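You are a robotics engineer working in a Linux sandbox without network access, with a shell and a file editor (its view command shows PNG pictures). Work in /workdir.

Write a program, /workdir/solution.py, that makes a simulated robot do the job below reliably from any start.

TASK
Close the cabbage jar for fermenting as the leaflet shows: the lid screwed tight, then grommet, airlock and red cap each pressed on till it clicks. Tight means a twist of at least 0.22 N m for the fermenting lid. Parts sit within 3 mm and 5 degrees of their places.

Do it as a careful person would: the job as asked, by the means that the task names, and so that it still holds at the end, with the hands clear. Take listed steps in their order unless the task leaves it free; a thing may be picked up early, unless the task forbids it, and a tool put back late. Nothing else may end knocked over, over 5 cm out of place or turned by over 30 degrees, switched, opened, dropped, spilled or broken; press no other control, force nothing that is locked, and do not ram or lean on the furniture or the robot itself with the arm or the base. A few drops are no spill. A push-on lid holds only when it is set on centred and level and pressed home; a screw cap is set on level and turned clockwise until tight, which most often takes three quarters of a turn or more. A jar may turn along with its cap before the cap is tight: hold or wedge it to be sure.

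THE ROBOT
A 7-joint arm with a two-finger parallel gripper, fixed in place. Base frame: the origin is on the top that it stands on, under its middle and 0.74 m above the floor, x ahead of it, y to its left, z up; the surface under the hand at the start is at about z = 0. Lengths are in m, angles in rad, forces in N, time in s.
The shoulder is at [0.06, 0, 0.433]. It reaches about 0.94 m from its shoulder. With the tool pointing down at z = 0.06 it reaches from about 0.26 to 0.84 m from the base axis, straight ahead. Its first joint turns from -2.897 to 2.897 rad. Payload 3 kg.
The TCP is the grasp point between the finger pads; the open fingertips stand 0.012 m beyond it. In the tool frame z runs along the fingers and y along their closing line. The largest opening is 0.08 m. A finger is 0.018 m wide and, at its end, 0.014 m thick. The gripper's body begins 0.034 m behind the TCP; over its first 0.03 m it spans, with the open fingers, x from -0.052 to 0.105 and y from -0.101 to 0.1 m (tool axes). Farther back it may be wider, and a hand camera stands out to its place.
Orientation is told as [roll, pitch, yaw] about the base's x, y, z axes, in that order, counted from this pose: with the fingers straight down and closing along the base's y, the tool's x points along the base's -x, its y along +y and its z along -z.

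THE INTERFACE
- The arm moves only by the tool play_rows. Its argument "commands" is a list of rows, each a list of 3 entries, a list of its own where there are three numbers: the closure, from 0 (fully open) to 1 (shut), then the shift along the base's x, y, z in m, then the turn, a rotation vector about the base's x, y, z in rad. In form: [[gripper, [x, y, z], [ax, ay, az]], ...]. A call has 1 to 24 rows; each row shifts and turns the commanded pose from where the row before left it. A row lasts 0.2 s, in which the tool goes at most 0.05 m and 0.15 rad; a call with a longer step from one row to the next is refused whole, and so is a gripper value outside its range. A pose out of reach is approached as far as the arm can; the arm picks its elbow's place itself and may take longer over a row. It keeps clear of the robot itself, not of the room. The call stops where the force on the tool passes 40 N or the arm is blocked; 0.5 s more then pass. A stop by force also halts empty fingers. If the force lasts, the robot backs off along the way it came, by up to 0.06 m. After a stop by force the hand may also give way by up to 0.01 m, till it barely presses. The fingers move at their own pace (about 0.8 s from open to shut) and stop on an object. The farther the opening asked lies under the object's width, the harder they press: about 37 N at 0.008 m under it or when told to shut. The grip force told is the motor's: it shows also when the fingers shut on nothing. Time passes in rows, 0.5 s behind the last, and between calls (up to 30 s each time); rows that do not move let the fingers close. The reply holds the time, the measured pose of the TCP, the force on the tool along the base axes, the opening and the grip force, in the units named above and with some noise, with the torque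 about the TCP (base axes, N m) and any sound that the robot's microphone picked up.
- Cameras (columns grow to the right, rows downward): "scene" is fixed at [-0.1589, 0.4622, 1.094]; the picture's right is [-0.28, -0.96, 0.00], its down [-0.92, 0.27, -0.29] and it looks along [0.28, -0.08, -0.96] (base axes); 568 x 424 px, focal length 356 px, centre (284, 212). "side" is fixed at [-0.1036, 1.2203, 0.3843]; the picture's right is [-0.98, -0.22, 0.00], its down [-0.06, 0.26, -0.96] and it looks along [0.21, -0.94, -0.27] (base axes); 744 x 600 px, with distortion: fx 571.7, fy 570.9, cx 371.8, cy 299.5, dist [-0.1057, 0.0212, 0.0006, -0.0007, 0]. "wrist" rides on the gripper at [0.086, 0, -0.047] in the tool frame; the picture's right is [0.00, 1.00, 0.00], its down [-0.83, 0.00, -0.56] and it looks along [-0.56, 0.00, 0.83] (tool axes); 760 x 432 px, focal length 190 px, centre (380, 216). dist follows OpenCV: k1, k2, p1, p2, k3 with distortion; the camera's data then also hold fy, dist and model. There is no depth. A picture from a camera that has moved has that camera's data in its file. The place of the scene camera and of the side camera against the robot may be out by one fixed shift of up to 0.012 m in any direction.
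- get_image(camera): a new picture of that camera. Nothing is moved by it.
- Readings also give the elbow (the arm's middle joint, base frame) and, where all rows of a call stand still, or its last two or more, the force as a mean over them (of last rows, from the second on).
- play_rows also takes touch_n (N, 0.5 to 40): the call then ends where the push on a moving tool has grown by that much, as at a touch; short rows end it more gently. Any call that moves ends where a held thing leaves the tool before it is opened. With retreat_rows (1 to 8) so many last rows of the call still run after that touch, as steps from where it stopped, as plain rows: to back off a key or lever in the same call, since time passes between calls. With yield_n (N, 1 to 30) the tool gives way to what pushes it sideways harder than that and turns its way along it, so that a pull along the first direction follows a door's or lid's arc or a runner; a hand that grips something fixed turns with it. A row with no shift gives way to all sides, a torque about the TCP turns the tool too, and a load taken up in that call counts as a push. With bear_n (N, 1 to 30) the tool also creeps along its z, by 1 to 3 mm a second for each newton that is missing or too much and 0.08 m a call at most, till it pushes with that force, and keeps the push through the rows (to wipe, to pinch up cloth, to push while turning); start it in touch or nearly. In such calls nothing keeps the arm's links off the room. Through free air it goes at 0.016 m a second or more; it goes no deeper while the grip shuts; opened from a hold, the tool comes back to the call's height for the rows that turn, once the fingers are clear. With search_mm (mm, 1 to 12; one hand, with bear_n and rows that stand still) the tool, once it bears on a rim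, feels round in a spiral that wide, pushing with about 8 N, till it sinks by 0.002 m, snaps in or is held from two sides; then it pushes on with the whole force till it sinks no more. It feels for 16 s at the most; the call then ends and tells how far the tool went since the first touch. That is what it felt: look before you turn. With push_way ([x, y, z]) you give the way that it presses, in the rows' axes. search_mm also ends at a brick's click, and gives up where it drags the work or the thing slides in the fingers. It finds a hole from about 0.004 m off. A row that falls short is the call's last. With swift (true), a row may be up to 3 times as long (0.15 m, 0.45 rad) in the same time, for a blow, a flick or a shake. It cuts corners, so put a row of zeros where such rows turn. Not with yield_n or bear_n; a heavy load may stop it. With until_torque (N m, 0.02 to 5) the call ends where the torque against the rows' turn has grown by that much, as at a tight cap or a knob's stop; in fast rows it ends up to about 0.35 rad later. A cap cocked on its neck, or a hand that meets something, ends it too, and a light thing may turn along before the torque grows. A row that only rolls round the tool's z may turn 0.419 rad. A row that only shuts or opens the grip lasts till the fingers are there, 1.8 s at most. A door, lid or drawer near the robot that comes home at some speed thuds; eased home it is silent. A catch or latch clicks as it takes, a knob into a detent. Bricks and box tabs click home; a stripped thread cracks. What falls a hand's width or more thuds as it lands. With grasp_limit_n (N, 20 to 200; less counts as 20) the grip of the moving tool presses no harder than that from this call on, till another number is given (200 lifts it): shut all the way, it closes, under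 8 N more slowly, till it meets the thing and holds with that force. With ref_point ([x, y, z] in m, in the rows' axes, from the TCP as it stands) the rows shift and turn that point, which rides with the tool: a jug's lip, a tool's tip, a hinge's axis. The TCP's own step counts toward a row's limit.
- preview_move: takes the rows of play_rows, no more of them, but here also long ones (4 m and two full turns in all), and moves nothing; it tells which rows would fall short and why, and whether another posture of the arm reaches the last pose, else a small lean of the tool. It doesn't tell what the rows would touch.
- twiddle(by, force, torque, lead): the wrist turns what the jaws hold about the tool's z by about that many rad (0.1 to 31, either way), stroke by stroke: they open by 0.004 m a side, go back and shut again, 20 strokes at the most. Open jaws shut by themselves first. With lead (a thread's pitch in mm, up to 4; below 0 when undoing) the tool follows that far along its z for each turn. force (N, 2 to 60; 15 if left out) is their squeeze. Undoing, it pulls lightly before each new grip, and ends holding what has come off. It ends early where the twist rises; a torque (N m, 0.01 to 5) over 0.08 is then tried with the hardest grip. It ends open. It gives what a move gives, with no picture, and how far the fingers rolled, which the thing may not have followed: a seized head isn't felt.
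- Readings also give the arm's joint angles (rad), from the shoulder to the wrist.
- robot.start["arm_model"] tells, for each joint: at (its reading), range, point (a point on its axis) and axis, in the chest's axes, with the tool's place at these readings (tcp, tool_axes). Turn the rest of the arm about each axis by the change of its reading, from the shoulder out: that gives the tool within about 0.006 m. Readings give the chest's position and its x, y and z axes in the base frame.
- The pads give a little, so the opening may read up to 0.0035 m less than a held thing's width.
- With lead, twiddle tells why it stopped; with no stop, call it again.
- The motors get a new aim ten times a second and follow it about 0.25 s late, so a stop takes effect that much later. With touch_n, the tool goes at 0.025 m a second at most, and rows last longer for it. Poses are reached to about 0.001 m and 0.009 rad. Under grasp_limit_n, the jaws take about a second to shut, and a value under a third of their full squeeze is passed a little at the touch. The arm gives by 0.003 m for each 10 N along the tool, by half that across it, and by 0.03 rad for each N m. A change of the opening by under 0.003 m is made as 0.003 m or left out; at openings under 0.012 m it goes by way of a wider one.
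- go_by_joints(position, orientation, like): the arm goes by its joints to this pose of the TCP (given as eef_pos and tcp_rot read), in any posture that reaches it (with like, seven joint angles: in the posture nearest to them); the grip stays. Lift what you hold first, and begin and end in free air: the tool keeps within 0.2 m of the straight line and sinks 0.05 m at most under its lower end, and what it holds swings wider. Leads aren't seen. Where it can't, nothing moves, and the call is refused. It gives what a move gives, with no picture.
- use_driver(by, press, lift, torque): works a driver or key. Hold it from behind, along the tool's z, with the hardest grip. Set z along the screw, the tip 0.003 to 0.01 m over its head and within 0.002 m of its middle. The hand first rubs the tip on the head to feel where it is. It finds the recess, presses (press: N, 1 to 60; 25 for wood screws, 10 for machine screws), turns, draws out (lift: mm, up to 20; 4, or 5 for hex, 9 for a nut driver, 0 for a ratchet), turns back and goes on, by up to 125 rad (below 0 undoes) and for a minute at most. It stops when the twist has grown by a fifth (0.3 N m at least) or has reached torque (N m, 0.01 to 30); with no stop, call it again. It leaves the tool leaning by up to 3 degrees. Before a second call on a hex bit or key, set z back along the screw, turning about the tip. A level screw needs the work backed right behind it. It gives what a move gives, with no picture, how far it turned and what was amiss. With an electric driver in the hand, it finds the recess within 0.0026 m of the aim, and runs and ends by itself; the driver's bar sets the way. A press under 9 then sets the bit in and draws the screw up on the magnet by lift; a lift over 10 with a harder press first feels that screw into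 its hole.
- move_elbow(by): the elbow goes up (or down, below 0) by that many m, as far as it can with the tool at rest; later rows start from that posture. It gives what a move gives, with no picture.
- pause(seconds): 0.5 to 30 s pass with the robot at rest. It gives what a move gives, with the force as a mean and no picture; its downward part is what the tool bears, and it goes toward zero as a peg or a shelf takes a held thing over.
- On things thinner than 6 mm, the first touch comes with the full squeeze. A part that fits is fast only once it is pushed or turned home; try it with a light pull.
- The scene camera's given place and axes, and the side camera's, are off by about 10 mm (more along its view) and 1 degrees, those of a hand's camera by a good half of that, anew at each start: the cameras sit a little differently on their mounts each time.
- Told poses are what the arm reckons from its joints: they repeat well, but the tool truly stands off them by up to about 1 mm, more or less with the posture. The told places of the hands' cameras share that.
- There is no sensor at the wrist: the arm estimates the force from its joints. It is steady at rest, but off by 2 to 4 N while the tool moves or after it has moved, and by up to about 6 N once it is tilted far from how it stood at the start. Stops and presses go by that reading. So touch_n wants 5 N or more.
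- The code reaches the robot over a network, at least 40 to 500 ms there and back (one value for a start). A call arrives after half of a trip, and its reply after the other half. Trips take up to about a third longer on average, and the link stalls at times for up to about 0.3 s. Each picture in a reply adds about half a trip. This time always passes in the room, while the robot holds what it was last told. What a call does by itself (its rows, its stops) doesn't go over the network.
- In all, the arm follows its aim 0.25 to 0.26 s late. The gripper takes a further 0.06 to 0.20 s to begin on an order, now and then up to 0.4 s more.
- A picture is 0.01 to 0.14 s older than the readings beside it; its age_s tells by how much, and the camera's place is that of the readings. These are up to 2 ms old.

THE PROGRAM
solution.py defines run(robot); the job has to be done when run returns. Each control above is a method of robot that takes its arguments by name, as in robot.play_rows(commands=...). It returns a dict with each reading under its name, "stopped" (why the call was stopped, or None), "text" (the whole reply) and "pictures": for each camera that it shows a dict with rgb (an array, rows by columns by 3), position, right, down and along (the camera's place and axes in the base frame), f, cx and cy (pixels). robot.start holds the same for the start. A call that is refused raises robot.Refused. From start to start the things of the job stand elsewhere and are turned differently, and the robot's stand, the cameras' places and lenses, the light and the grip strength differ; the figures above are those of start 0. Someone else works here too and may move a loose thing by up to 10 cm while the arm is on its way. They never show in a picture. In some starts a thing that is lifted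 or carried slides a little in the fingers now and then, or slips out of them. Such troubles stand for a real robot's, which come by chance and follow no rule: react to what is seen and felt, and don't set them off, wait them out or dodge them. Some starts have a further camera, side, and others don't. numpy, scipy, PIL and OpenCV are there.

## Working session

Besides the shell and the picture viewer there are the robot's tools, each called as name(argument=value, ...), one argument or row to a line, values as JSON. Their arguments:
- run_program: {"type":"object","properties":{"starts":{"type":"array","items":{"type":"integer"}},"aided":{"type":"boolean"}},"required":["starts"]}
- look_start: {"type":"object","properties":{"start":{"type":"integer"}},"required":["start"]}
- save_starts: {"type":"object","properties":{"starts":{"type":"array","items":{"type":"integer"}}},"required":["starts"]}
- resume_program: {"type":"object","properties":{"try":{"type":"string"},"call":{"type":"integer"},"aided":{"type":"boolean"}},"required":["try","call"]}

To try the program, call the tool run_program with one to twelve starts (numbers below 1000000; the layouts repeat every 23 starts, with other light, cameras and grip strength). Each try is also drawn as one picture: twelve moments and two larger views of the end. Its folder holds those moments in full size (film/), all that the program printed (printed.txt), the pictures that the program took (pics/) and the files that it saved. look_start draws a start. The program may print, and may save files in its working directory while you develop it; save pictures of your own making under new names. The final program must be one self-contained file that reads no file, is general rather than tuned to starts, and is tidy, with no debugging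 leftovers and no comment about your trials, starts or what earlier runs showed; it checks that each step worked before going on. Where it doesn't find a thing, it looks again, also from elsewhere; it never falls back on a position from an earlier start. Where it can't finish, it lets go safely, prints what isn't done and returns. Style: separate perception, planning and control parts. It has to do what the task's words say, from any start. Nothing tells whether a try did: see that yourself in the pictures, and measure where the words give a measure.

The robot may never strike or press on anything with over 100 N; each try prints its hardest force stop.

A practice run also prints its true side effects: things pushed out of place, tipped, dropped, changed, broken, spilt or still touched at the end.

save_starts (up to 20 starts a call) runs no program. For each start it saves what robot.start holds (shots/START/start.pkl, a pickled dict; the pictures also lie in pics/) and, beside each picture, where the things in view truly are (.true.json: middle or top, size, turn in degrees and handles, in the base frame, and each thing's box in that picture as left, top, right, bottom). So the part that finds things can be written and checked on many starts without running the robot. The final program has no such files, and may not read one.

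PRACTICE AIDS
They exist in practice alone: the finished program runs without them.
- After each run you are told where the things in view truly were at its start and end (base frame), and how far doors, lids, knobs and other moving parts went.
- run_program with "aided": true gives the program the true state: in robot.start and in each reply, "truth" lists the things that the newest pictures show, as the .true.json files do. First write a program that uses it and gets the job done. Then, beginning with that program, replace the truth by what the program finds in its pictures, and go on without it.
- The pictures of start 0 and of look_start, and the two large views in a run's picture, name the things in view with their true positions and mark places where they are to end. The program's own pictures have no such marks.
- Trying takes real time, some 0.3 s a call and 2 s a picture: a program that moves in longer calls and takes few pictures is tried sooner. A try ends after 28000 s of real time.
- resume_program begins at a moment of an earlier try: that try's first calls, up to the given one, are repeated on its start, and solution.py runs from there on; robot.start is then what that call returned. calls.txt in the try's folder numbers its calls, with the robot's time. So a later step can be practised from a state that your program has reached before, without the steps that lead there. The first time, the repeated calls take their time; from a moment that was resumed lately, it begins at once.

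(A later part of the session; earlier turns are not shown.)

```bash
cd /workdir; cat src/c_kin.py src/c_plan.py src/c_tasks.py src/c_views.py
```

```text
# =============================================================================
# Planning
# =============================================================================

class Kinematics:
    """The arm's chain of joints and a cover of spheres for its links."""

    def __init__(self, start):
        model = start["arm_model"]
        chest = pose(start["chest position"], Rotation.from_matrix(np.array(start["chest axes"]).T).as_matrix())
        self.reference = np.array(model["at"])
        self.low, self.high = np.array(model["range"]).T
        self.points = transform(chest, model["point"])
        self.axes = unit(np.array(model["axis"]) @ chest[:3, :3].T)
        self.tool = chest @ pose(model["tcp"], Rotation.from_matrix(np.array(model["tool_axes"]).T).as_matrix())
        self.shoulder = self.points[0]
        self.cross = np.array([np.cross(np.eye(3), axis) for axis in self.axes])
        self.cover = self._cover_links()

    def _cover_links(self):
        """Spheres (link, centre, radius) around elbow, forearm and wrist."""
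        elbow, wrist, tcp = self.points[3], self.points[4], self.tool[:3, 3]
        across_elbow, forearm, across_wrist, along_tool = self.axes[3:]
        spheres = [(3, elbow + s * across_elbow, 0.065) for s in (-0.05, 0.05)]
        spheres += [(4, wrist - s * forearm, 0.062) for s in (0.22, 0.28, 0.34)]
        spheres += [(4, wrist - s * forearm + 0.08 * across_wrist, 0.048) for s in (0, 0.05, 0.10, 0.15)]
        spheres += [(5, wrist + s * across_wrist, 0.055) for s in (0, 0.04)]
        spheres += [(5, tcp - s * along_tool, 0.052) for s in (0.17, 0.21, 0.25)]
        links, centres, radii = zip(*spheres)
        return np.array(links), np.array(centres), np.array(radii)

    def links(self, joints):
        """For each row of joint angles, how each link has moved from the reference posture."""
        change = np.atleast_2d(joints) - self.reference
        sine, versine = np.sin(change)[..., None, None], 1 - np.cos(change)[..., None, None]
        steps = np.tile(np.eye(4), change.shape + (1, 1))
        steps[..., :3, :3] += sine * self.cross + versine * (self.cross @ self.cross)
        steps[..., :3, 3] = self.points - np.einsum("njab,jb->nja", steps[..., :3, :3], self.points)
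        for joint in range(1, 7):
            steps[:, joint] = steps[:, joint - 1] @ steps[:, joint]
        return steps

    def forward(self, joints):
        return self.links(joints)[:, 6] @ self.tool

    def link_spheres(self, joints):
        index, centres, radii = self.cover
        moved = self.links(joints)[:, index]
        return np.einsum("nsab,sb->nsa", moved[..., :3, :3], centres) + moved[..., :3, 3], radii

    def solve(self, goals, seeds, rounds=40, settle=0.0, upright=True):
        """Joint angles for many tool poses at once, and how far each one misses (m).

        With settle, the arm's spare freedom keeps it off its limits and, if upright, its elbow up.
        """
        goals = np.reshape(goals, (-1, 4, 4))
        low, high = self.low + 0.03, self.high - 0.03
        joints = np.clip(np.broadcast_to(seeds, (len(goals), 7)), low, high)
        for round_ in range(rounds + 1):
            links = self.links(joints)
            tools = links[:, 6] @ self.tool
            turn = rotation_vector(goals[:, :3, :3] @ tools[:, :3, :3].transpose(0, 2, 1))
            error = np.c_[goals[:, :3, 3] - tools[:, :3, 3], 0.25 * turn]
            miss = np.linalg.norm(error, axis=1)
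            if round_ == rounds or (not settle and miss.max() < 1e-5):
                return joints, miss
            axes = np.einsum("njab,jb->nja", links[..., :3, :3], self.axes)
            points = np.einsum("njab,jb->nja", links[..., :3, :3], self.points) + links[..., :3, 3]
            jacobian = np.concatenate([np.cross(axes, tools[:, None, :3, 3] - points), 0.25 * axes], 2)
            wish = np.zeros_like(joints)
            if settle and round_ < rounds - 6:
                if upright:
                    wish[:, 2] = -joints[:, 2]
                    wish[:, 4] = -0.2 * joints[:, 4]
                wish += 3 * (np.maximum(low + 0.25 - joints, 0) - np.maximum(joints - high + 0.25, 0))
                wish *= settle
            step = self._step(jacobian, error, wish, miss)
            free = ~(((joints <= low) & (step < 0)) | ((joints >= high) & (step > 0)))
            if not free.all():
                step = self._step(jacobian * free[..., None], error, wish * free, miss)
            step *= np.minimum(1, 0.4 / np.maximum(np.abs(step).max(1, keepdims=True), 1e-9))
            joints = np.clip(joints + step, low, high)

    @staticmethod
    def _step(jacobian, error, wish, miss):
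        damping = (1e-5 + 0.03 * miss)[:, None, None] * np.eye(6)
        rest = error - np.einsum("nje,nj->ne", jacobian, wish)
        weights = np.linalg.solve(jacobian.transpose(0, 2, 1) @ jacobian + damping, rest[..., None])
        return wish + (jacobian @ weights)[..., 0]

    def natural(self, goals):
        """Elbow-up joint angles for many tool poses, and how far each one misses."""
        goals = np.reshape(goals, (-1, 4, 4))
        wrists = goals[:, :3, 3] - 0.2 * goals[:, :3, 2] - self.shoulder
        seeds = np.tile([0.0, 0.3, 0.0, 2.1, 0.0, 0.74, 0.0], (len(goals), 1))
        seeds[:, 0] = np.arctan2(wrists[:, 1], wrists[:, 0])
        seeded = self.forward(seeds)
        for seed, start, goal in zip(seeds, seeded, goals):
            left = (turn_onto(start[:3, 2], goal[:3, 2]) @ start[:3, :3]).T @ goal[:3, :3]
            middle = (self.low[6] + self.high[6]) / 2
            seed[6] = middle + (np.arctan2(left[1, 0], left[0, 0]) - middle + np.pi) % (2 * np.pi) - np.pi
        return self.solve(goals, seeds, settle=0.3)

    def slack(self, joints):
        """How far the joint nearest to a limit is from it."""
        return np.minimum(joints - self.low, self.high - joints).min(-1)


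def hand_spheres():
    """Rows of x, y, z, radius that cover the gripper's body, the camera and the flange."""
    spheres = [(x, y, -0.044, 0.010) for x in (-0.011, 0.011) for y in np.linspace(-0.093, 0.093, 13)]
    spheres += [(0, y, -0.070, 0.030) for y in np.linspace(-0.074, 0.074, 7)]
    spheres += [(x, y, -0.092, 0.018) for x in (-0.015, 0.015) for y in np.linspace(-0.087, 0.087, 7)]
    spheres += [(-0.042, y, z, 0.013) for y in (-0.011, 0.011) for z in (-0.054, -0.077)]
    spheres += [(0.092, 0, -0.057, 0.020), (0.068, 0, -0.073, 0.012), (0.047, 0, -0.085, 0.012)]
    spheres += [(0, y, -0.122, 0.026) for y in (-0.076, 0.076)] + [(0, 0, -0.125, 0.048)]
    return np.array(spheres)


def finger_spheres(openings):
    """For each opening, rows of x, y, z, radius that cover both fingers."""
    spheres = [(x, 0.007, z, 0.007) for x in (-0.003, 0.003) for z in (0.005, -0.005)]
    spheres += [(0, 0.014, -0.017, 0.012), (0, 0.017, -0.028, 0.012)]
    spheres += [(x, y, 0.011, 0.001) for x in (-0.008, 0.008) for y in (0.001, 0.013)]
    finger = spheres + np.reshape(openings, (-1, 1, 1)) * (0, 0.5, 0, 0)
    return np.hstack([finger, finger * (1, -1, 1, 1)])


def part_spheres(name):
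    """Small spheres along the rims of a round part, in its own axes."""
    spheres = []
    for _, outer, bottom, top in TUBES[name]:
        size = min(0.004, (top - bottom) / 2)
        for height in np.linspace(bottom + size, top - size, 1 + int((top - bottom) / 0.012)):
            ring = circle(outer - size, height, int(np.clip(outer / 0.003, 4, 24)))
            spheres.append(np.c_[ring, np.full(len(ring), size)])
    return np.vstack(spheres)


@dataclass(eq=False)
class Move:
    """A tool pose to work at, entered straight down from `rise` above it."""
    tool: np.ndarray
    opening: float
    rise: float = 0.0
    cost: float = 0.0
    hold: object = None
    entry_joints: np.ndarray = None

    @property
    def entry(self):
        return shifted(self.tool, UP * self.rise)


class Planner:
    """Finds postures and paths that keep clear of the things on the table and of the stand."""

    LEAST_ROOM = 0.003
    TRANSIT_ROOM = 0.025
    # Changes of the seven joints that lead from the usual posture to one with the wrist swung round,
    # and to one with the elbow swung out, which reaches nearer to the shoulder.
    WRIST_SWINGS = [(0, 0, 0, 0, roll, 0.6, -roll) for roll in (-2.6, -1.8, 1.8, 2.6)]
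    ELBOW_SWINGS = [(-1.1 * side, -0.5, 1.4 * side, -0.1, 1.1 * side, 0.4, -0.75 * side) for side in (-1, 1)]

    def __init__(self, kinematics, things):
        self.arm = kinematics
        self.things = things
        self.body = hand_spheres()

    def supposing(self, thing):
        """A planner for the same table with one thing placed anew."""
        return Planner(self.arm, {**self.things, thing.name: thing})

    def distance(self, points, skip=()):
        things = [thing for name, thing in self.things.items() if name not in skip]
        return np.min([stand_distance(points)] + [thing_distance(points, thing) for thing in things], axis=0)

    def _sweep(self, tools, spheres, skip=(), table_weight=1.0):
        centres = spheres[..., :3] @ tools[:, :3, :3].transpose(0, 2, 1) + tools[:, None, :3, 3]
        shoulder = np.linalg.norm(centres - self.arm.shoulder, axis=-1) - SHOULDER_RADIUS
        around = np.minimum(self.distance(centres, skip), shoulder) - spheres[..., 3]
        return np.minimum(around, table_weight * (centres[..., 2] - spheres[..., 3])).min(1)

    def _tool_room(self, tools, openings, touching=()):
        """Free room around the hand. At work, the fingers may come near the table and what they touch."""
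        fingers = self._sweep(tools, finger_spheres(openings), touching, 4.0 if touching else 1.0)
        return np.minimum(self._sweep(tools, self.body, table_weight=1.5), fingers * (2 if touching else 1))

    def _link_room(self, joints):
        centres, radii = self.arm.link_spheres(joints)
        return (np.minimum(self.distance(centres), centres[..., 2]) - radii).min(1)

    def _transit_room(self, joints, opening, held):
        tools = self.arm.forward(joints)
        room = np.minimum(self._tool_room(tools, opening), self._link_room(joints))
        if held is None:
            return room
        load = part_spheres(held.name)
        load[:, :3] = transform(held.pose, load[:, :3])
        return np.minimum(room, self._sweep(tools, load))

    def rank(self, moves, touching=(), swing=False):
        """The moves that the arm can make, the cheapest first, each with its posture."""
        moves, room = np.array(moves, object), np.full(len(moves), np.inf)
        for share in (0, 0.25, 0.5, 1):
            if len(moves):
                tools = np.array([shifted(move.tool, UP * share * move.rise) for move in moves])
                room = np.minimum(room, self._tool_room(tools, [move.opening for move in moves], touching))
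                moves, room = moves[room >= self.LEAST_ROOM], room[room >= self.LEAST_ROOM]
        if not len(moves):
            return []
        tools = [move.tool for move in moves]
        usual, miss = self.arm.natural(tools)
        ranked = self._feasible(moves, room, usual, miss)
        too_near = not ranked and usual[:, 3].max() > self.arm.high[3] - 0.06
        for change in self.WRIST_SWINGS * swing + self.ELBOW_SWINGS * bool(too_near):
            joints, miss = self.arm.solve(tools, usual + change, settle=0.1, upright=False)
            ranked += self._feasible(moves, room, joints, miss, surcharge=1.0)
        return sorted(ranked, key=lambda move: move.cost)

    def _feasible(self, moves, room, joints, miss, surcharge=0.0):
        raised, raised_miss = self.arm.solve([move.entry for move in moves], joints, rounds=15)
        room = np.minimum(room, np.minimum(self._link_room(joints), self._link_room(raised)) - 0.005)
        slack = np.minimum(self.arm.slack(joints), self.arm.slack(raised))
        stretch = np.maximum(1.0 - np.minimum(joints[:, 3], raised[:, 3]), 0)
        costs = (3 * np.maximum(1 - room / 0.018, 0) ** 2 + 2 * np.maximum(1 - slack / 0.25, 0) ** 2 + 3 * stretch
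                 + 0.3 * np.abs(joints[:, 2]) + 0.15 * np.abs(joints[:, 4]) + surcharge)
        good = ((np.maximum(miss, raised_miss) < 3e-4) & (room >= self.LEAST_ROOM) & (slack > 0.045)
                & (np.abs(raised - joints).max(1) < 0.7))
        return [replace(move, cost=move.cost + cost, entry_joints=posture)
                for move, cost, posture in zip(moves[good], costs[good], raised[good])]

    def route(self, start, goal, opening, held=None, variant=0):
        """Postures that lead from one posture to another with room to spare, or None; each variant differs."""
        ends = np.array([start, goal])
        end_room = self._transit_room(ends, opening, held)
        end_room = np.minimum(0.7 * end_room, end_room - 0.001)

        def clear(a, b):
            postures = np.linspace(a, b, 4 + int(np.abs(b - a).max() / 0.025))
            away = np.linalg.norm(postures[:, None] - ends, axis=2)
            wanted = np.minimum((end_room + 0.035 * away).min(1), self.TRANSIT_ROOM)
            return all((self._transit_room(postures[i::4], opening, held) >= wanted[i::4]).all() for i in range(4))

        tools = self.arm.forward(ends)
        outward = (tools[:, :3, 3] - self.arm.shoulder) * (1, 1, 0)
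        pulls = {0: (0, 0.5, 1), 1: (1,)}.get(variant, ())
        for pull, height in product(pulls, np.arange(0.08, 0.5, 0.04)):
            steps = pull * (EASY_REACH * unit(outward) - outward) + np.outer((height - tools[:, 2, 3]).clip(0), UP)
            raised = self.arm.solve([shifted(tool, step) for tool, step in zip(tools, steps)], ends)[0]
            path = [start, *raised[np.linalg.norm(steps, axis=1) > 0.002], goal]
            if all(clear(a, b) for a, b in pairwise(path)):
                return path[1:]
        return self._explore(start, goal, clear, np.random.default_rng(variant))

    def _explore(self, start, goal, clear, random):
        """Grows a tree of clear paths from each end until the two meet."""
        trees = [[[start]], [[goal]]]
        for round_ in range(400):
            grown, other = trees[round_ % 2], trees[1 - round_ % 2]
            aim = start + random.uniform() * (goal - start) + random.normal((0, -0.3, 0, -0.3, 0, 0, 0), 0.5)
            aim = aim.clip(self.arm.low + 0.1, self.arm.high - 0.1)
            branch = min(grown, key=lambda path: np.linalg.norm(path[-1] - aim))
            tip = branch[-1] + (aim - branch[-1]) * min(1, 0.6 / np.linalg.norm(aim - branch[-1]))
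            if clear(branch[-1], tip):
                grown.append(branch + [tip])
                across = min(other, key=lambda path: np.linalg.norm(path[-1] - tip))
                if clear(tip, across[-1]):
                    path = grown[-1] + across[::-1]
                    return path[-2::-1] if round_ % 2 else path[1:]
        return None


@dataclass(frozen=True)
class Handling:
    """How a part is handled."""
    width: float      # across the grip
    squeeze: float    # how far the jaws are asked to go under that; soft and thin parts are held gently
    tips: float       # height of the fingertips over the part's lower end
    rest: float       # height of that end over the table on the jar, before it is screwed or pressed on
    fall: float = 0   # how far above that it is let go, where the fingers cannot follow it

    @property
    def let_go(self):
        return self.rest + self.fall


HANDLING = {
    "follower": Handling(0.0155, 0.02, 0.025, 0.092),
    "weight": Handling(0.040, 0.02, 0.017, 0.0975),
    "gasket": Handling(0.007, 0.02, -0.005, 0.130, fall=0.028),
    "lid": Handling(0.038, 0.02, 0.025, 0.140),
    "grommet": Handling(0.025, 0.007, 0.009, 0.163),
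    "airlock": Handling(0.036, 0.003, 0.056, 0.163),
    "bell": Handling(0.021, 0.003, 0.026, 0.190, fall=0.028),
    "cap": Handling(0.042, 0.003, 0.003, 0.233, fall=0.0025),
}
# The push fits, and the opening with which the fingertips press each of them home.
PRESSED = {"grommet": 0.012, "airlock": 0.022, "cap": 0.0}
GASKET_MIDLINE = 0.0685
FINGERTIP, HALF_FINGER = 0.012, 0.009
SPARE, NARROW_SPARE = 0.020, 0.012
PICK_RISE = 0.07
EASY_COST, DETOUR_COST = 2.0, 1.0


def leaning_tool(position, azimuth, lean=0.0):
    """The tool pointing down, its camera behind it when facing the azimuth; lean swings the fingers forward."""
    return pose(position, rotation(UP * azimuth) @ rotation([0, -lean, 0]) @ TOOL_DOWN)


@dataclass(eq=False)
class Hold:
    """A way to hold a part: the tool's pose in the part's axes and the width between the pads."""
    tool: np.ndarray
    width: float


def holds_from_above(thing, leans):
    """Holds on an upright part by its sides, or on the gasket by its wall."""
    name, holds = thing.name, {}
    tips = max(HANDLING[name].tips, 0.001 - thing.foot[2])
    for lean in np.radians(leans):
        height = tips + 0.006 * np.cos(lean) + HALF_FINGER * abs(np.sin(lean))
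        for side in (-GASKET_MIDLINE, GASKET_MIDLINE) if name == "gasket" else (0,):
            tool = leaning_tool([0, side, height], 0, lean) @ pose(UP * (0.006 - FINGERTIP))
            holds[Hold(tool, HANDLING[name].width)] = 2 * abs(lean)
    return holds


def holds_across(name, leans, shares, depth, skew=0.0):
    """Holds across a lying part, with the fingertips so deep beyond its axis."""
    width = HANDLING[name].width / np.cos(skew) + 2 * HALF_FINGER * abs(np.tan(skew))
    return {Hold(pose(UP * share * length_of(name), rotation([skew, 0, 0]))
                 @ leaning_tool((0, 0, 0), 0, side * lean) @ pose(UP * (depth - FINGERTIP)), width): 2 * abs(skew)
            for lean in np.radians(leans) for share in shares for side in (-1, 1)}


def holds_lengthwise():
    """Holds on the lying airlock by the two ends of its cup, above the stem."""
    _, _, bottom, top = TUBES["airlock"][1]
    return {Hold(pose([-0.020, 0, (bottom + top) / 2], [[0, 0, 1], [side, 0, 0], [0, side, 0]]), top - bottom): 0.5
            for side in (-1, 1)}


def working_holds(thing):
    """Holds, each with a cost, that are exact enough to put a part on the jar."""
    if stands_upright(thing) or thing.name not in ("airlock", "bell"):
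        return holds_from_above(thing, [0, -8, 8, -15, 15, -25, 25, -35, 35, -45, 45])
    depth = min(FINGERTIP, 0.6 * radius_of(thing.name))
    return holds_across(thing.name, [40, 50, 60, 70, 80, 90], [0.64, 0.74, 0.84], depth)


def fetching_holds(thing):
    """Holds, each with a cost, that only serve to fetch a part from an awkward place."""
    if stands_upright(thing):
        return holds_from_above(thing, range(-55, 56, 5))
    if tilt_of(thing.pose) > 2.1:
        return holds_across(thing.name, range(120, 151, 5), [0], 0.006)
    holds = holds_lengthwise() if thing.name == "airlock" else {}
    for skew in np.radians([0, -15, 15, -30, 30]):
        holds |= holds_across(thing.name, [45, 60, 75, 90, 105, 120, 135], [0.45, 0.64, 0.82], 0.005, skew)
    return holds


def moves_with(holds, place, rise, spare=SPARE, roll=0.4):
    """Moves at which a held part has a given place, turned any way about its axis; the hand may roll so far."""
    moves = []
    for angle in np.radians(np.arange(0, 360, 10)):
        turned = spun(place, angle)
        for hold, cost in holds.items():
            tool = turned @ hold.tool
            if tool[2, 2] < 0.2 and abs(tool[2, 1]) < roll:
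                moves.append(Move(tool, min(hold.width + spare, 0.08), rise, cost + 3 * abs(tool[2, 1]), hold))
    return moves


def stacked_before(name):
    return ["jar"] + ORDER[:ORDER.index(name)]


def place_on_jar(things, name, height):
    """A part upright at a height over the jar; the weight goes by the follower's post."""
    x, y, _ = things["follower" if name == "weight" else "jar"].foot
    return Thing(name, pose([x, y, height]))


def is_down(thing):
    """Whether a part is level and as low as it gets when it rests in its place."""
    return tilt_of(thing.pose) < 0.14 and SEAT[thing.name] - 0.004 < thing.foot[2] < HANDLING[thing.name].rest + 0.004


def hover_height(name):
    """The height from which a held part is aimed a last time at its place on the jar."""
    top = max(SEAT.get(below, 0) + length_of(below) for below in stacked_before(name))
    return max(top + 0.008, HANDLING[name].let_go + 0.011)


def plan_settings(planner, name, holds):
    """Ranked moves that bring a held part to its place on the jar; the gasket, which may droop, comes in high."""
    placed = place_on_jar(planner.things, name, HANDLING[name].let_go)
    rise = hover_height(name) + (0.055 if name == "gasket" else 0.014) - placed.foot[2]
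    moves = moves_with(holds, placed.pose, rise, roll=0.7)
    return planner.supposing(placed).rank(moves, stacked_before(name) + [name])


def onward_costs(planner, thing):
    """What the setting on the jar costs with each working hold that allows one."""
    return {move.hold: move.cost for move in reversed(plan_settings(planner, thing.name, working_holds(thing)))}


def plan_grips(planner, thing):
    """Ranked grips on a part, and whether they lead straight to the jar rather than to a free spot."""
    direct = planner.rank(moves_with(onward_costs(planner, thing), thing.pose, PICK_RISE), [thing.name])
    if direct and direct[0].cost < EASY_COST:
        return direct, True
    moves = moves_with(fetching_holds(thing), thing.pose, PICK_RISE, NARROW_SPARE)
    fetching = planner.rank(moves, [thing.name])
    if not fetching or fetching[0].cost > 2 * EASY_COST:
        fetching = planner.rank(moves, [thing.name], swing=True)
    if direct and (not fetching or direct[0].cost < fetching[0].cost + DETOUR_COST):
        return direct, True
    return fetching, False


def free_spots(planner, thing, known_table):
    """Roomy points in easy reach, between points that are known to be on the table."""
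    outline = cv2.convexHull(np.array(known_table)[:, :2].astype(np.float32))
    points = Grid((0.3, 0), 0.6, 0.02).points(0).reshape(-1, 3)
    points = points[[cv2.pointPolygonTest(outline, (float(x), float(y)), False) > 0 for x, y, _ in points]]
    low = planner.distance(points + UP * 0.01) - np.hypot(*(hull_of(thing) - thing.middle)[:, :2].T).max()
    reach = np.linalg.norm((points - planner.arm.shoulder)[:, :2], axis=1)
    high = planner.distance(points + UP * 0.1)
    worth = np.minimum(low, 0.04) + np.minimum(high, 0.14) - 0.25 * np.abs(reach - EASY_REACH)
    spots = []
    for index in np.argsort(-worth):
        if low[index] > 0.012 and all(np.linalg.norm(points[index] - spot) > 0.06 for spot in spots):
            spots.append(points[index])
    return spots[:8]


def plan_set_down(planner, thing, hold, known_table):
    """Ranked moves that set a fetched part down where it is easily taken anew: upright if it stood, else lying."""
    x, y, _ = hold.tool[:3, 2]
    centred = pose() if stands_upright(thing) else spun(lying(thing.name, 0), -np.arctan2(y, x))
    thing = Thing(thing.name, centred)
    onward, found = onward_costs(planner, thing), []
    for spot in free_spots(planner, thing, known_table):
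        places = [pose(spot, rotation(UP * angle)) @ centred for angle in np.radians(np.arange(0, 360, 20))]
        moves = [Move(place @ hold.tool, min(hold.width + NARROW_SPARE, 0.08), PICK_RISE) for place in places]
        for move in planner.rank(moves, [thing.name])[:3 if stands_upright(thing) else None]:
            there = Thing(thing.name, move.tool @ inverse(hold.tool))
            regrips = planner.supposing(there).rank(moves_with(onward, there.pose, PICK_RISE), [thing.name])
            found += [replace(move, cost=move.cost + regrip.cost) for regrip in regrips[:1]]
        if found and min(move.cost for move in found) < EASY_COST / 2:
            break
    return sorted(found, key=lambda move: move.cost)


def bearing_of(point):
    return float(np.arctan2(point[1], point[0]))


def plan_view(planner, bearing, reach, height, yaw, lean, opening):
    """Ranked moves to look from about a given place; higher or nearer ones serve where that is not free."""
    places = [(heading(bearing) * (reach + pull * (EASY_REACH - reach)) + UP * (height + higher), 10 * higher + pull)
              for higher in (0, 0.04, 0.08, 0.14) for pull in (0, 0.5, 1)]
    return planner.rank([Move(leaning_tool(place, bearing + np.radians(yaw), np.radians(lean)), opening, cost=cost)
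                         for place, cost in places])


def plan_panorama(planner, first_bearing, opening):
    """Views from high up all round the front of the robot, beginning on the side where the hand is."""
    bearings = np.radians([-80, -40, 0, 40, 80]) * (1 if first_bearing < 0 else -1)
    return [plan_view(planner, bearing, 0.42, 0.42, 0, -22, opening) for bearing in bearings]


def plan_overview(planner, bearing, opening):
    """Views in many directions over the table, which show how the camera sits on the hand."""
    stations = [(0.5, -100, -20), (0.5, -50, 0), (0.55, 0, -30), (0.5, 50, 0), (0.5, 100, -20), (0.42, 0, 10)]
    return [plan_view(planner, bearing, reach, 0.34, yaw, lean, opening) for reach, yaw, lean in stations]


def plan_close_views(planner, point, height, yaws, opening):
    """Views down on a point from several sides."""
    reach = np.clip(np.hypot(*point[:2]), 0.36, 0.7)
    return [plan_view(planner, bearing_of(point), reach, height, yaw, -12, opening) for yaw in yaws]


def plan_over(planner, thing, height, opening):
    """Ranked moves of the upright tool onto a part's axis, with the fingertips so high over its lower end."""
    place = thing.foot + thing.axis * (height + FINGERTIP)
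    moves = [Move(leaning_tool(place, azimuth), opening, 0.03) for azimuth in np.radians(np.arange(0, 360, 10))]
    return planner.rank(moves, [thing.name])
```

```bash
cd /workdir; cat src/d_arm.py; cat src/b4_scene.py
```

```text
# =============================================================================
# Control
# =============================================================================

class Setback(Exception):
    """A step did not go as planned; the job looks again and retries it."""


class Arm:
    """Moves the robot and keeps its newest readings."""

    FULL_OPENING = 0.08
    STILL = np.zeros(3), np.zeros(3)

    def __init__(self, robot):
        self.robot = robot
        self.reply = robot.start
        self.closure = 1 - self.opening / self.FULL_OPENING
        self.catches = 0  # push fits heard to snap in, less those heard to pop out

    @property
    def tool(self):
        return pose(self.reply["eef_pos"], Rotation.from_euler("xyz", self.reply["tcp_rot"]).as_matrix() @ TOOL_DOWN)

    @property
    def joints(self):
        return np.array(self.reply["joint angles"])

    @property
    def opening(self):
        return self.reply["gripper_width"]

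    @property
    def force(self):
        return np.array(self.reply.get("mean force", self.reply["contact_force"]))

    def _listen(self, reply):
        heard = str(reply.get("heard", ""))
        self.catches += heard.count("snap") + heard.count("click") - heard.count("pop")
        return reply

    def _note(self, reply):
        """Keeps a move's readings and tells why it was stopped, if it was."""
        self.reply = self._listen(reply)
        if "left the tool" in (reply["stopped"] or ""):
            raise Setback("it has slipped out of the fingers")
        return reply["stopped"]

    def picture(self):
        """A picture of the hand camera, taken at rest."""
        self.hold(2)
        return self._listen(self.robot.get_image(camera="wrist"))["pictures"]["wrist"]

    # --- moving ---

    def play(self, steps, **options):
        """Plays (shift, turn) steps and tells why they were stopped, if they were."""
        rows = [[float(np.clip(self.closure, 0, 1)), list(map(float, shift)), list(map(float, turn))]
                for shift, turn in steps]
        for first in range(0, len(rows), 24):
            if self._note(self.robot.play_rows(commands=rows[first:first + 24], **options)):
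                break
        return self.reply["stopped"]

    def hold(self, rows=1, **options):
        return self.play([self.STILL] * rows, **options)

    def line(self, goal, step=0.01, **options):
        shift, turn = pose_gap(self.tool, goal)
        count = int(max(1, np.ceil(np.linalg.norm(shift) / step), np.ceil(np.linalg.norm(turn) / 0.08)))
        return self.play([(shift / count, turn / count)] * count, **options)

    def is_at(self, goal, within, turned):
        shift, turn = pose_gap(self.tool, goal)
        return np.linalg.norm(shift) < within and np.linalg.norm(turn) < turned

    def settle(self, goal, within=0.0004):
        """Small corrections until the tool stands at the goal."""
        for _ in range(4):
            if self.is_at(goal, within, 0.008):
                return
            if self.line(goal, step=0.006):
                raise Setback("the hand met something")
        if not self.is_at(goal, 0.003, 0.05):
            raise Setback("the hand does not get there")

    def lift(self, height):
        return self.line(shifted(self.tool, UP * height), step=0.005)

    def feel_down(self, goal):
        """Down to a pose, or until the hand feels something; it goes gently over the last stretch."""
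        if self.tool[2, 3] - goal[2, 3] > 0.014 and self.line(shifted(goal, UP * 0.010), step=0.003, touch_n=7):
            return True
        return bool(self.line(goal, step=0.001, touch_n=6))

    def swing(self, joints, tool):
        """Goes joint by joint to a posture with the tool at the given pose; tells whether the arm agreed."""
        angles = Rotation.from_matrix(tool[:3, :3] @ TOOL_DOWN).as_euler("xyz")
        try:
            reply = self.robot.go_by_joints(position=tool[:3, 3].tolist(), orientation=angles.tolist(),
                                            like=np.asarray(joints).tolist())
        except self.robot.Refused:
            return False
        if self._note(reply):
            raise Setback("the arm was stopped on its way")
        return True

    # --- gripping, pressing and twisting ---

    def open_to(self, width):
        closure = 1 - np.clip(width, 0, self.FULL_OPENING) / self.FULL_OPENING
        if abs(closure - self.closure) > 0.01:
            self.closure = closure
            self.hold()

    def grips(self, width):
        """Whether the pads press on something of about this width."""
        return self.reply["finger_force"] > 1.5 and self.opening > 0.4 * width

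    def grip(self, width, squeeze):
        """Shuts to a little under a width, and farther until the pads press."""
        first = min(width, self.opening) - squeeze
        for asked in first - 0.0035 * np.arange(6):
            with suppress(Setback):  # rubber that gives way is reported as lost
                self.open_to(asked)
                self.hold(2)
            if self.reply["finger_force"] > 3:
                break

    def press(self, most):
        """Presses down in small steps until something clicks or the push is at its most, and eases off.

        The arm tends outward under a push, so each step leads inward a little and yields to any side load.
        """
        way = 0.0008 * (-UP - 0.15 * unit(self.tool[:3, 3] * (1, 1, 0)))
        self.hold(3)
        idle, catches, gone = self.force, self.catches, np.zeros(3)
        for _ in range(24):
            load = self.force - idle
            if self.catches != catches or load[2] > most:
                break
            step = way + 0.0001 * load * (1, 1, 0)
            if self.play([(step, np.zeros(3))] + [self.STILL] * 2):
                return
            gone += step
        for _ in range(2):
            self.play([(-gone / 6, np.zeros(3))] * 3)

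    def twist(self, angle, torque=0.4):
        """Turns a screw cap clockwise, or back, stroke by stroke; tells whether the twist rose to the torque."""
        stopped = self._note(self.robot.twiddle(by=angle, force=15, torque=torque, lead=float(np.copysign(4, angle))))
        self.closure = 1 - self.opening / self.FULL_OPENING
        return "rose to the torque" in (stopped or "")


WHOLE_TABLE = Grid((0.4, 0), 0.95, 0.004)


def stances_of(name):
    """The ways in which a thing may rest on the table: lists of poses, each with its freedom."""
    if name in BOXES:
        angles = np.radians(np.arange(0, 360 if name == "leaflet" else 180, 5))
        return [([pose(axes=rotation(UP * angle)) for angle in angles], SLIDING_AND_TURNING)]
    on_side = [lying(name, angle) for angle in np.radians(np.arange(0, 360, 10))], SLIDING_AND_TURNING
    standing = [pose()], SLIDING
    return {"airlock": [on_side, ([pose(UP * BLOCK_HOLE_FLOOR)], LEANING)],
            "gasket": [([pose(UP * REST_HEIGHT)], SLIDING), standing]}.get(name, [standing])


def freedom_at_rest(thing):
    steepness = abs(thing.axis[2])
    return SLIDING if steepness > 0.9999 else SLIDING_AND_TURNING if steepness < 0.01 else LEANING / 2


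def freedom_in_hand(tool, load):
    """A held part may sink between the pads and swing about their closing line; the gasket may also droop.

    The outlines of cap and bell tell too little of a small swing to measure it.
    """
    across, closing, along = tool[:3, :3].T
    turns = [0.06 * closing] * (load.name not in ("cap", "bell")) + [0.1 * across] * (load.name == "gasket")
    rows = [np.r_[shift, 0, 0, 0] for shift in (0.001 * across, 0.0006 * closing, 0.002 * along, 0.004 * UP)]
    return np.array(rows + [np.r_[np.cross(turn, load.middle - tool[:3, 3]), turn] for turn in turns])


def as_gripped(load, tool, opening):
    """A held part as it looks: jaws on its flange make the rubber grommet narrower along their closing line."""
    closing = unit(tool[:3, 1] @ load.pose[:3, :3] * (1, 1, 0))
    narrowing = max(1 - opening / 0.0235, 0) if load.name == "grommet" and tool[:3, 2] @ load.axis < 0 else 0
    return replace(load, squash=np.eye(3) - narrowing * np.outer(closing, closing))


def rivals_in_hand(tool, load):
    """Poses into which a held part may have been squared up by the pads, or have slid or swung."""
    across, closing, _ = tool[:3, :3].T
    turns = [rotation(angle * closing) for angle in (-0.4, -0.2, 0.2, 0.4)]
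    if load.name == "gasket":
        turns += [rotation(angle * across) for angle in (-0.5, -0.35, -0.2, 0.2, 0.35, 0.5)]
    else:
        turns.append(turn_onto(load.axis, load.axis - closing * (load.axis @ closing)))
    motions = [pose(tool[:3, 3], turn) @ pose(-tool[:3, 3]) for turn in turns] + [pose(-UP * 0.009)]
    return [replace(load, pose=motion @ load.pose) for motion in motions]


def end_for_end(thing):
    """A round part turned over, with its top section where that was."""
    _, _, bottom, top = TUBES[thing.name][-1]
    return replace(thing, pose=thing.pose @ pose(UP * (bottom + top), rotation([0, np.pi, 0])))


def rivals_of(thing):
    """Starting poses for a fit: the given one, and those that are easily taken for it."""
    if thing.name == "jar":
        return [thing] + [replace(thing, pose=shifted(thing.pose, step)) for step in circle(0.01, 0, 6)]
    if thing.name == "airlock" and tilt_of(thing.pose) > 1:
        return [thing, end_for_end(thing)]
    return [thing]


def is_hidden(view, thing, others):
    """Whether other things hide too much of a thing to measure it."""
    return in_sight(hull_of(thing), view.eye, others).mean() < 0.5


def tint_shown(views, thing, others):
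    """How much of a round part's tint the views show where each of its sections should be."""
    likenesses, shares = [view.likeness(LOOKS[thing.name][0]) for view in views], []
    for inner, outer, bottom, top in TUBES[thing.name]:
        points, seen = transform(thing.pose, circle((inner + outer) / 2, (bottom + top) / 2, 36)), []
        for view, likeness in zip(views, likenesses):
            pixels = view.project(points)[None]
            keep = (sample(view.beside_gripper, pixels)[0] > 0) & in_sight(points, view.eye, others)
            seen.extend(sample(likeness, pixels)[0][keep])
        shares.append(np.mean(seen) if seen else 0.5)
    return float(np.mean(shares))


def best_fit(views, starts, freedom, others, reach, favour=0.06):
    """Of several fits the one whose edges and tint agree best, and how well its edges are confirmed.

    The first start is the likeliest, so another has to beat it by the favour.
    """
    fits = []
    for start in starts:
        (thing,), (confirmed,) = fit(views, [start], freedom, others, reach)
        confirmed = float(np.nan_to_num(confirmed))
        tint = tint_shown(views, thing, others) if len(starts) > 1 and thing.name != "jar" else 0
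        sunk = max(-hull_of(thing)[:, 2].min() - 0.003, 0)
        fits.append((confirmed + tint - 50 * sunk + favour * (not fits), thing, confirmed))
    return max(fits, key=lambda entry: entry[0])[1:]


def find(views, name, grid, others, stances=None, least=0.35):
    """The likeliest pose of a thing within a grid, or None if nothing there looks like it."""
    others = [other for other in others if other.name != "wall"]
    covers = [other for other in others if (name, other.name) not in STANDS_ON]
    found, reach = [], max(0.006, 3 * grid.step - 0.004)
    for poses, freedom in stances or stances_of(name):
        places = locate(views, name, poses, grid, covers, count=3)
        for thing, score in places:
            if score > max(0.15, 0.6 * places[0][1]):
                thing, confirmed = best_fit(views, rivals_of(thing), freedom, others, reach, favour=0)
                found += [(score + confirmed, thing)] * bool(confirmed > least)
    return max(found, key=lambda entry: entry[0])[1] if found else None


def find_near(views, expected, others):
    """A part that is on the jar about where it is expected, perhaps askew or too high, or None."""
    if expected.name == "bell":
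        return expected if top_shown(views, expected) > 0.3 else None
    thing, confirmed = best_fit(views, [expected], LEANING / 2, others, 0.005)
    if confirmed < 0.55 or (expected.name == "gasket" and tint_shown(views, thing, others) < 0.6):
        starts = [thing] + [nudged(expected, np.r_[UP * higher, 0, 0, 0]) for higher in (0.008, 0.016)]
        starts += [nudged(expected, np.r_[UP * 0.012, lean]) for lean in circle(0.2, 0, 6)]
        thing, confirmed = best_fit(views, starts, LEANING * 1.5, others, 0.010)
    return thing if confirmed > 0.35 else None


def unevenness(views, thing):
    """How much the brightness varies over a part's top end: little if that is closed, a middling value if unseen."""
    disc = np.vstack([circle(share * radius_of(thing.name), length_of(thing.name), 16) for share in (0.3, 0.6, 0.8)])
    spreads = []
    for view in views:
        pixels = view.project(transform(thing.pose, disc))[None]
        if unit(view.eye - thing.middle) @ thing.axis > 0.4 and sample(view.beside_gripper, pixels).all():
            spreads.append(np.log(sample(view.rgb, pixels).mean(2) + 12).std())
    return np.mean(spreads) if spreads else 0.05


def tumbles_of(thing):
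    """Starting poses for a fit that cover all the ways in which a part may have landed."""
    if thing.name == "airlock":
        return rivals_of(thing) + [nudged(thing, np.r_[0, 0, 0, turn]) for turn in circle(0.4, 0, 4)]
    tilts = (0.4, 0.8) if radius_of(thing.name) > 0.04 else (0.5, 1.1, 1.6, 2.1, np.pi)
    turns = [turn for tilt in tilts for turn in circle(tilt, 0, 1 + int(7.5 * np.sin(tilt)))]
    return [thing] + [nudged(thing, np.r_[0, 0, 0, turn]) for turn in turns]


def levelled(views, thing, confirmed, others):
    """A fitted part as it would stand or lie flat on the table, unless that suits the views clearly less."""
    axis = max((UP, -UP, unit(thing.axis * (1, 1, 0))), key=lambda axis: axis @ thing.axis)
    flat = nudged(thing, np.r_[0, 0, 0, rotation_vector(turn_onto(thing.axis, axis))])
    height = radius_of(thing.name) if axis[2] == 0 else length_of(thing.name) / 2
    flat = nudged(flat, np.r_[0, 0, height - flat.middle[2], 0, 0, 0])
    (flat,), (flat_confirmed,) = fit(views, [flat], freedom_at_rest(flat), others, 0.004)
    return flat if flat_confirmed > confirmed - 0.08 and abs(height - thing.middle[2]) < 0.005 else thing


def find_fallen(views, name, grid, others):
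    """A part in any pose, on the table or on top of other things, or None."""
    others = [other for other in others if other.name not in (name, "wall")]
    covers = [other for other in others if other.name == "leaflet"]
    stances = stances_of(name)[0][0] if name == "airlock" else [pose()]
    places = [place for lift in (0, 0.012, 0.024, 0.036, 0.155, 0.170)
              for place in locate(views, name, [shifted(stance, UP * lift) for stance in stances], grid, covers, 2)]
    places.sort(key=lambda place: -place[1])
    tried = []
    for rough, score in places:
        if score > max(0.15, 0.5 * places[0][1]) and all(distance_aside(rough, other) > 0.03 for other in tried):
            tried.append(rough)
            thing, confirmed = best_fit(views, tumbles_of(rough), TUMBLING, others, 0.008, favour=0.03)
            if confirmed > 0.35 and confirmed + score + tint_shown(views, thing, others) > 1.7:
                if name in ("cap", "bell"):
                    thing = min(thing, end_for_end(thing), key=lambda choice: unevenness(views, choice))
                return levelled(views, thing, confirmed, others)
    return None


def calibrate(views):
    """Corrects the camera's mount so that all views agree on the plainest parts; tells if they do."""
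    (jar, _), = locate(views, "jar", [pose()], WHOLE_TABLE, [])
    located = [locate(views, name, [pose()], WHOLE_TABLE, [jar])[0] for name in ("lid", "follower", "cap", "bell")]
    marks = [thing for thing, score in located if score > 0.3]
    for reach in (0.012, 0.003) if marks else ():
        marks, confirmed = fit(views, marks, SLIDING, [jar], reach, camera_freedom=MOUNT_FREEDOM)
    return bool(marks) and (confirmed > 0.45).sum() >= 2


def sketch_table(views):
    """Rough places of the plainest things, enough to know where to look and what to keep clear of."""
    things = {}
    for name in ("leaflet", "jar", "lid", "follower", "cap", "gasket"):
        (thing, score), = locate(views, name, stances_of(name)[0][0], Grid((0.4, 0), 0.95, 0.008), [])
        if score > 0.25:
            things[name] = replace(thing, doubt=0.02)
    if "leaflet" in things:
        things["wall"] = Thing("wall", things["leaflet"].pose)
    return things


def read_table(views):
    """Everything that the views show of the job, by name."""
    things = {}
    for name in LOOKS:
        if name == "leaflet":
            grid = Grid((0.4, 0), 0.95, 0.01)
        elif name == "rest" and "gasket" in things:
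            grid = Grid(things["gasket"].foot, 0.11, 0.004)
        else:
            grid = WHOLE_TABLE
        thing = find(views, name, grid, things.values())
        if thing:
            things[name] = thing
    if "leaflet" in things:
        things["wall"] = Thing("wall", things["leaflet"].pose)
    return things
```

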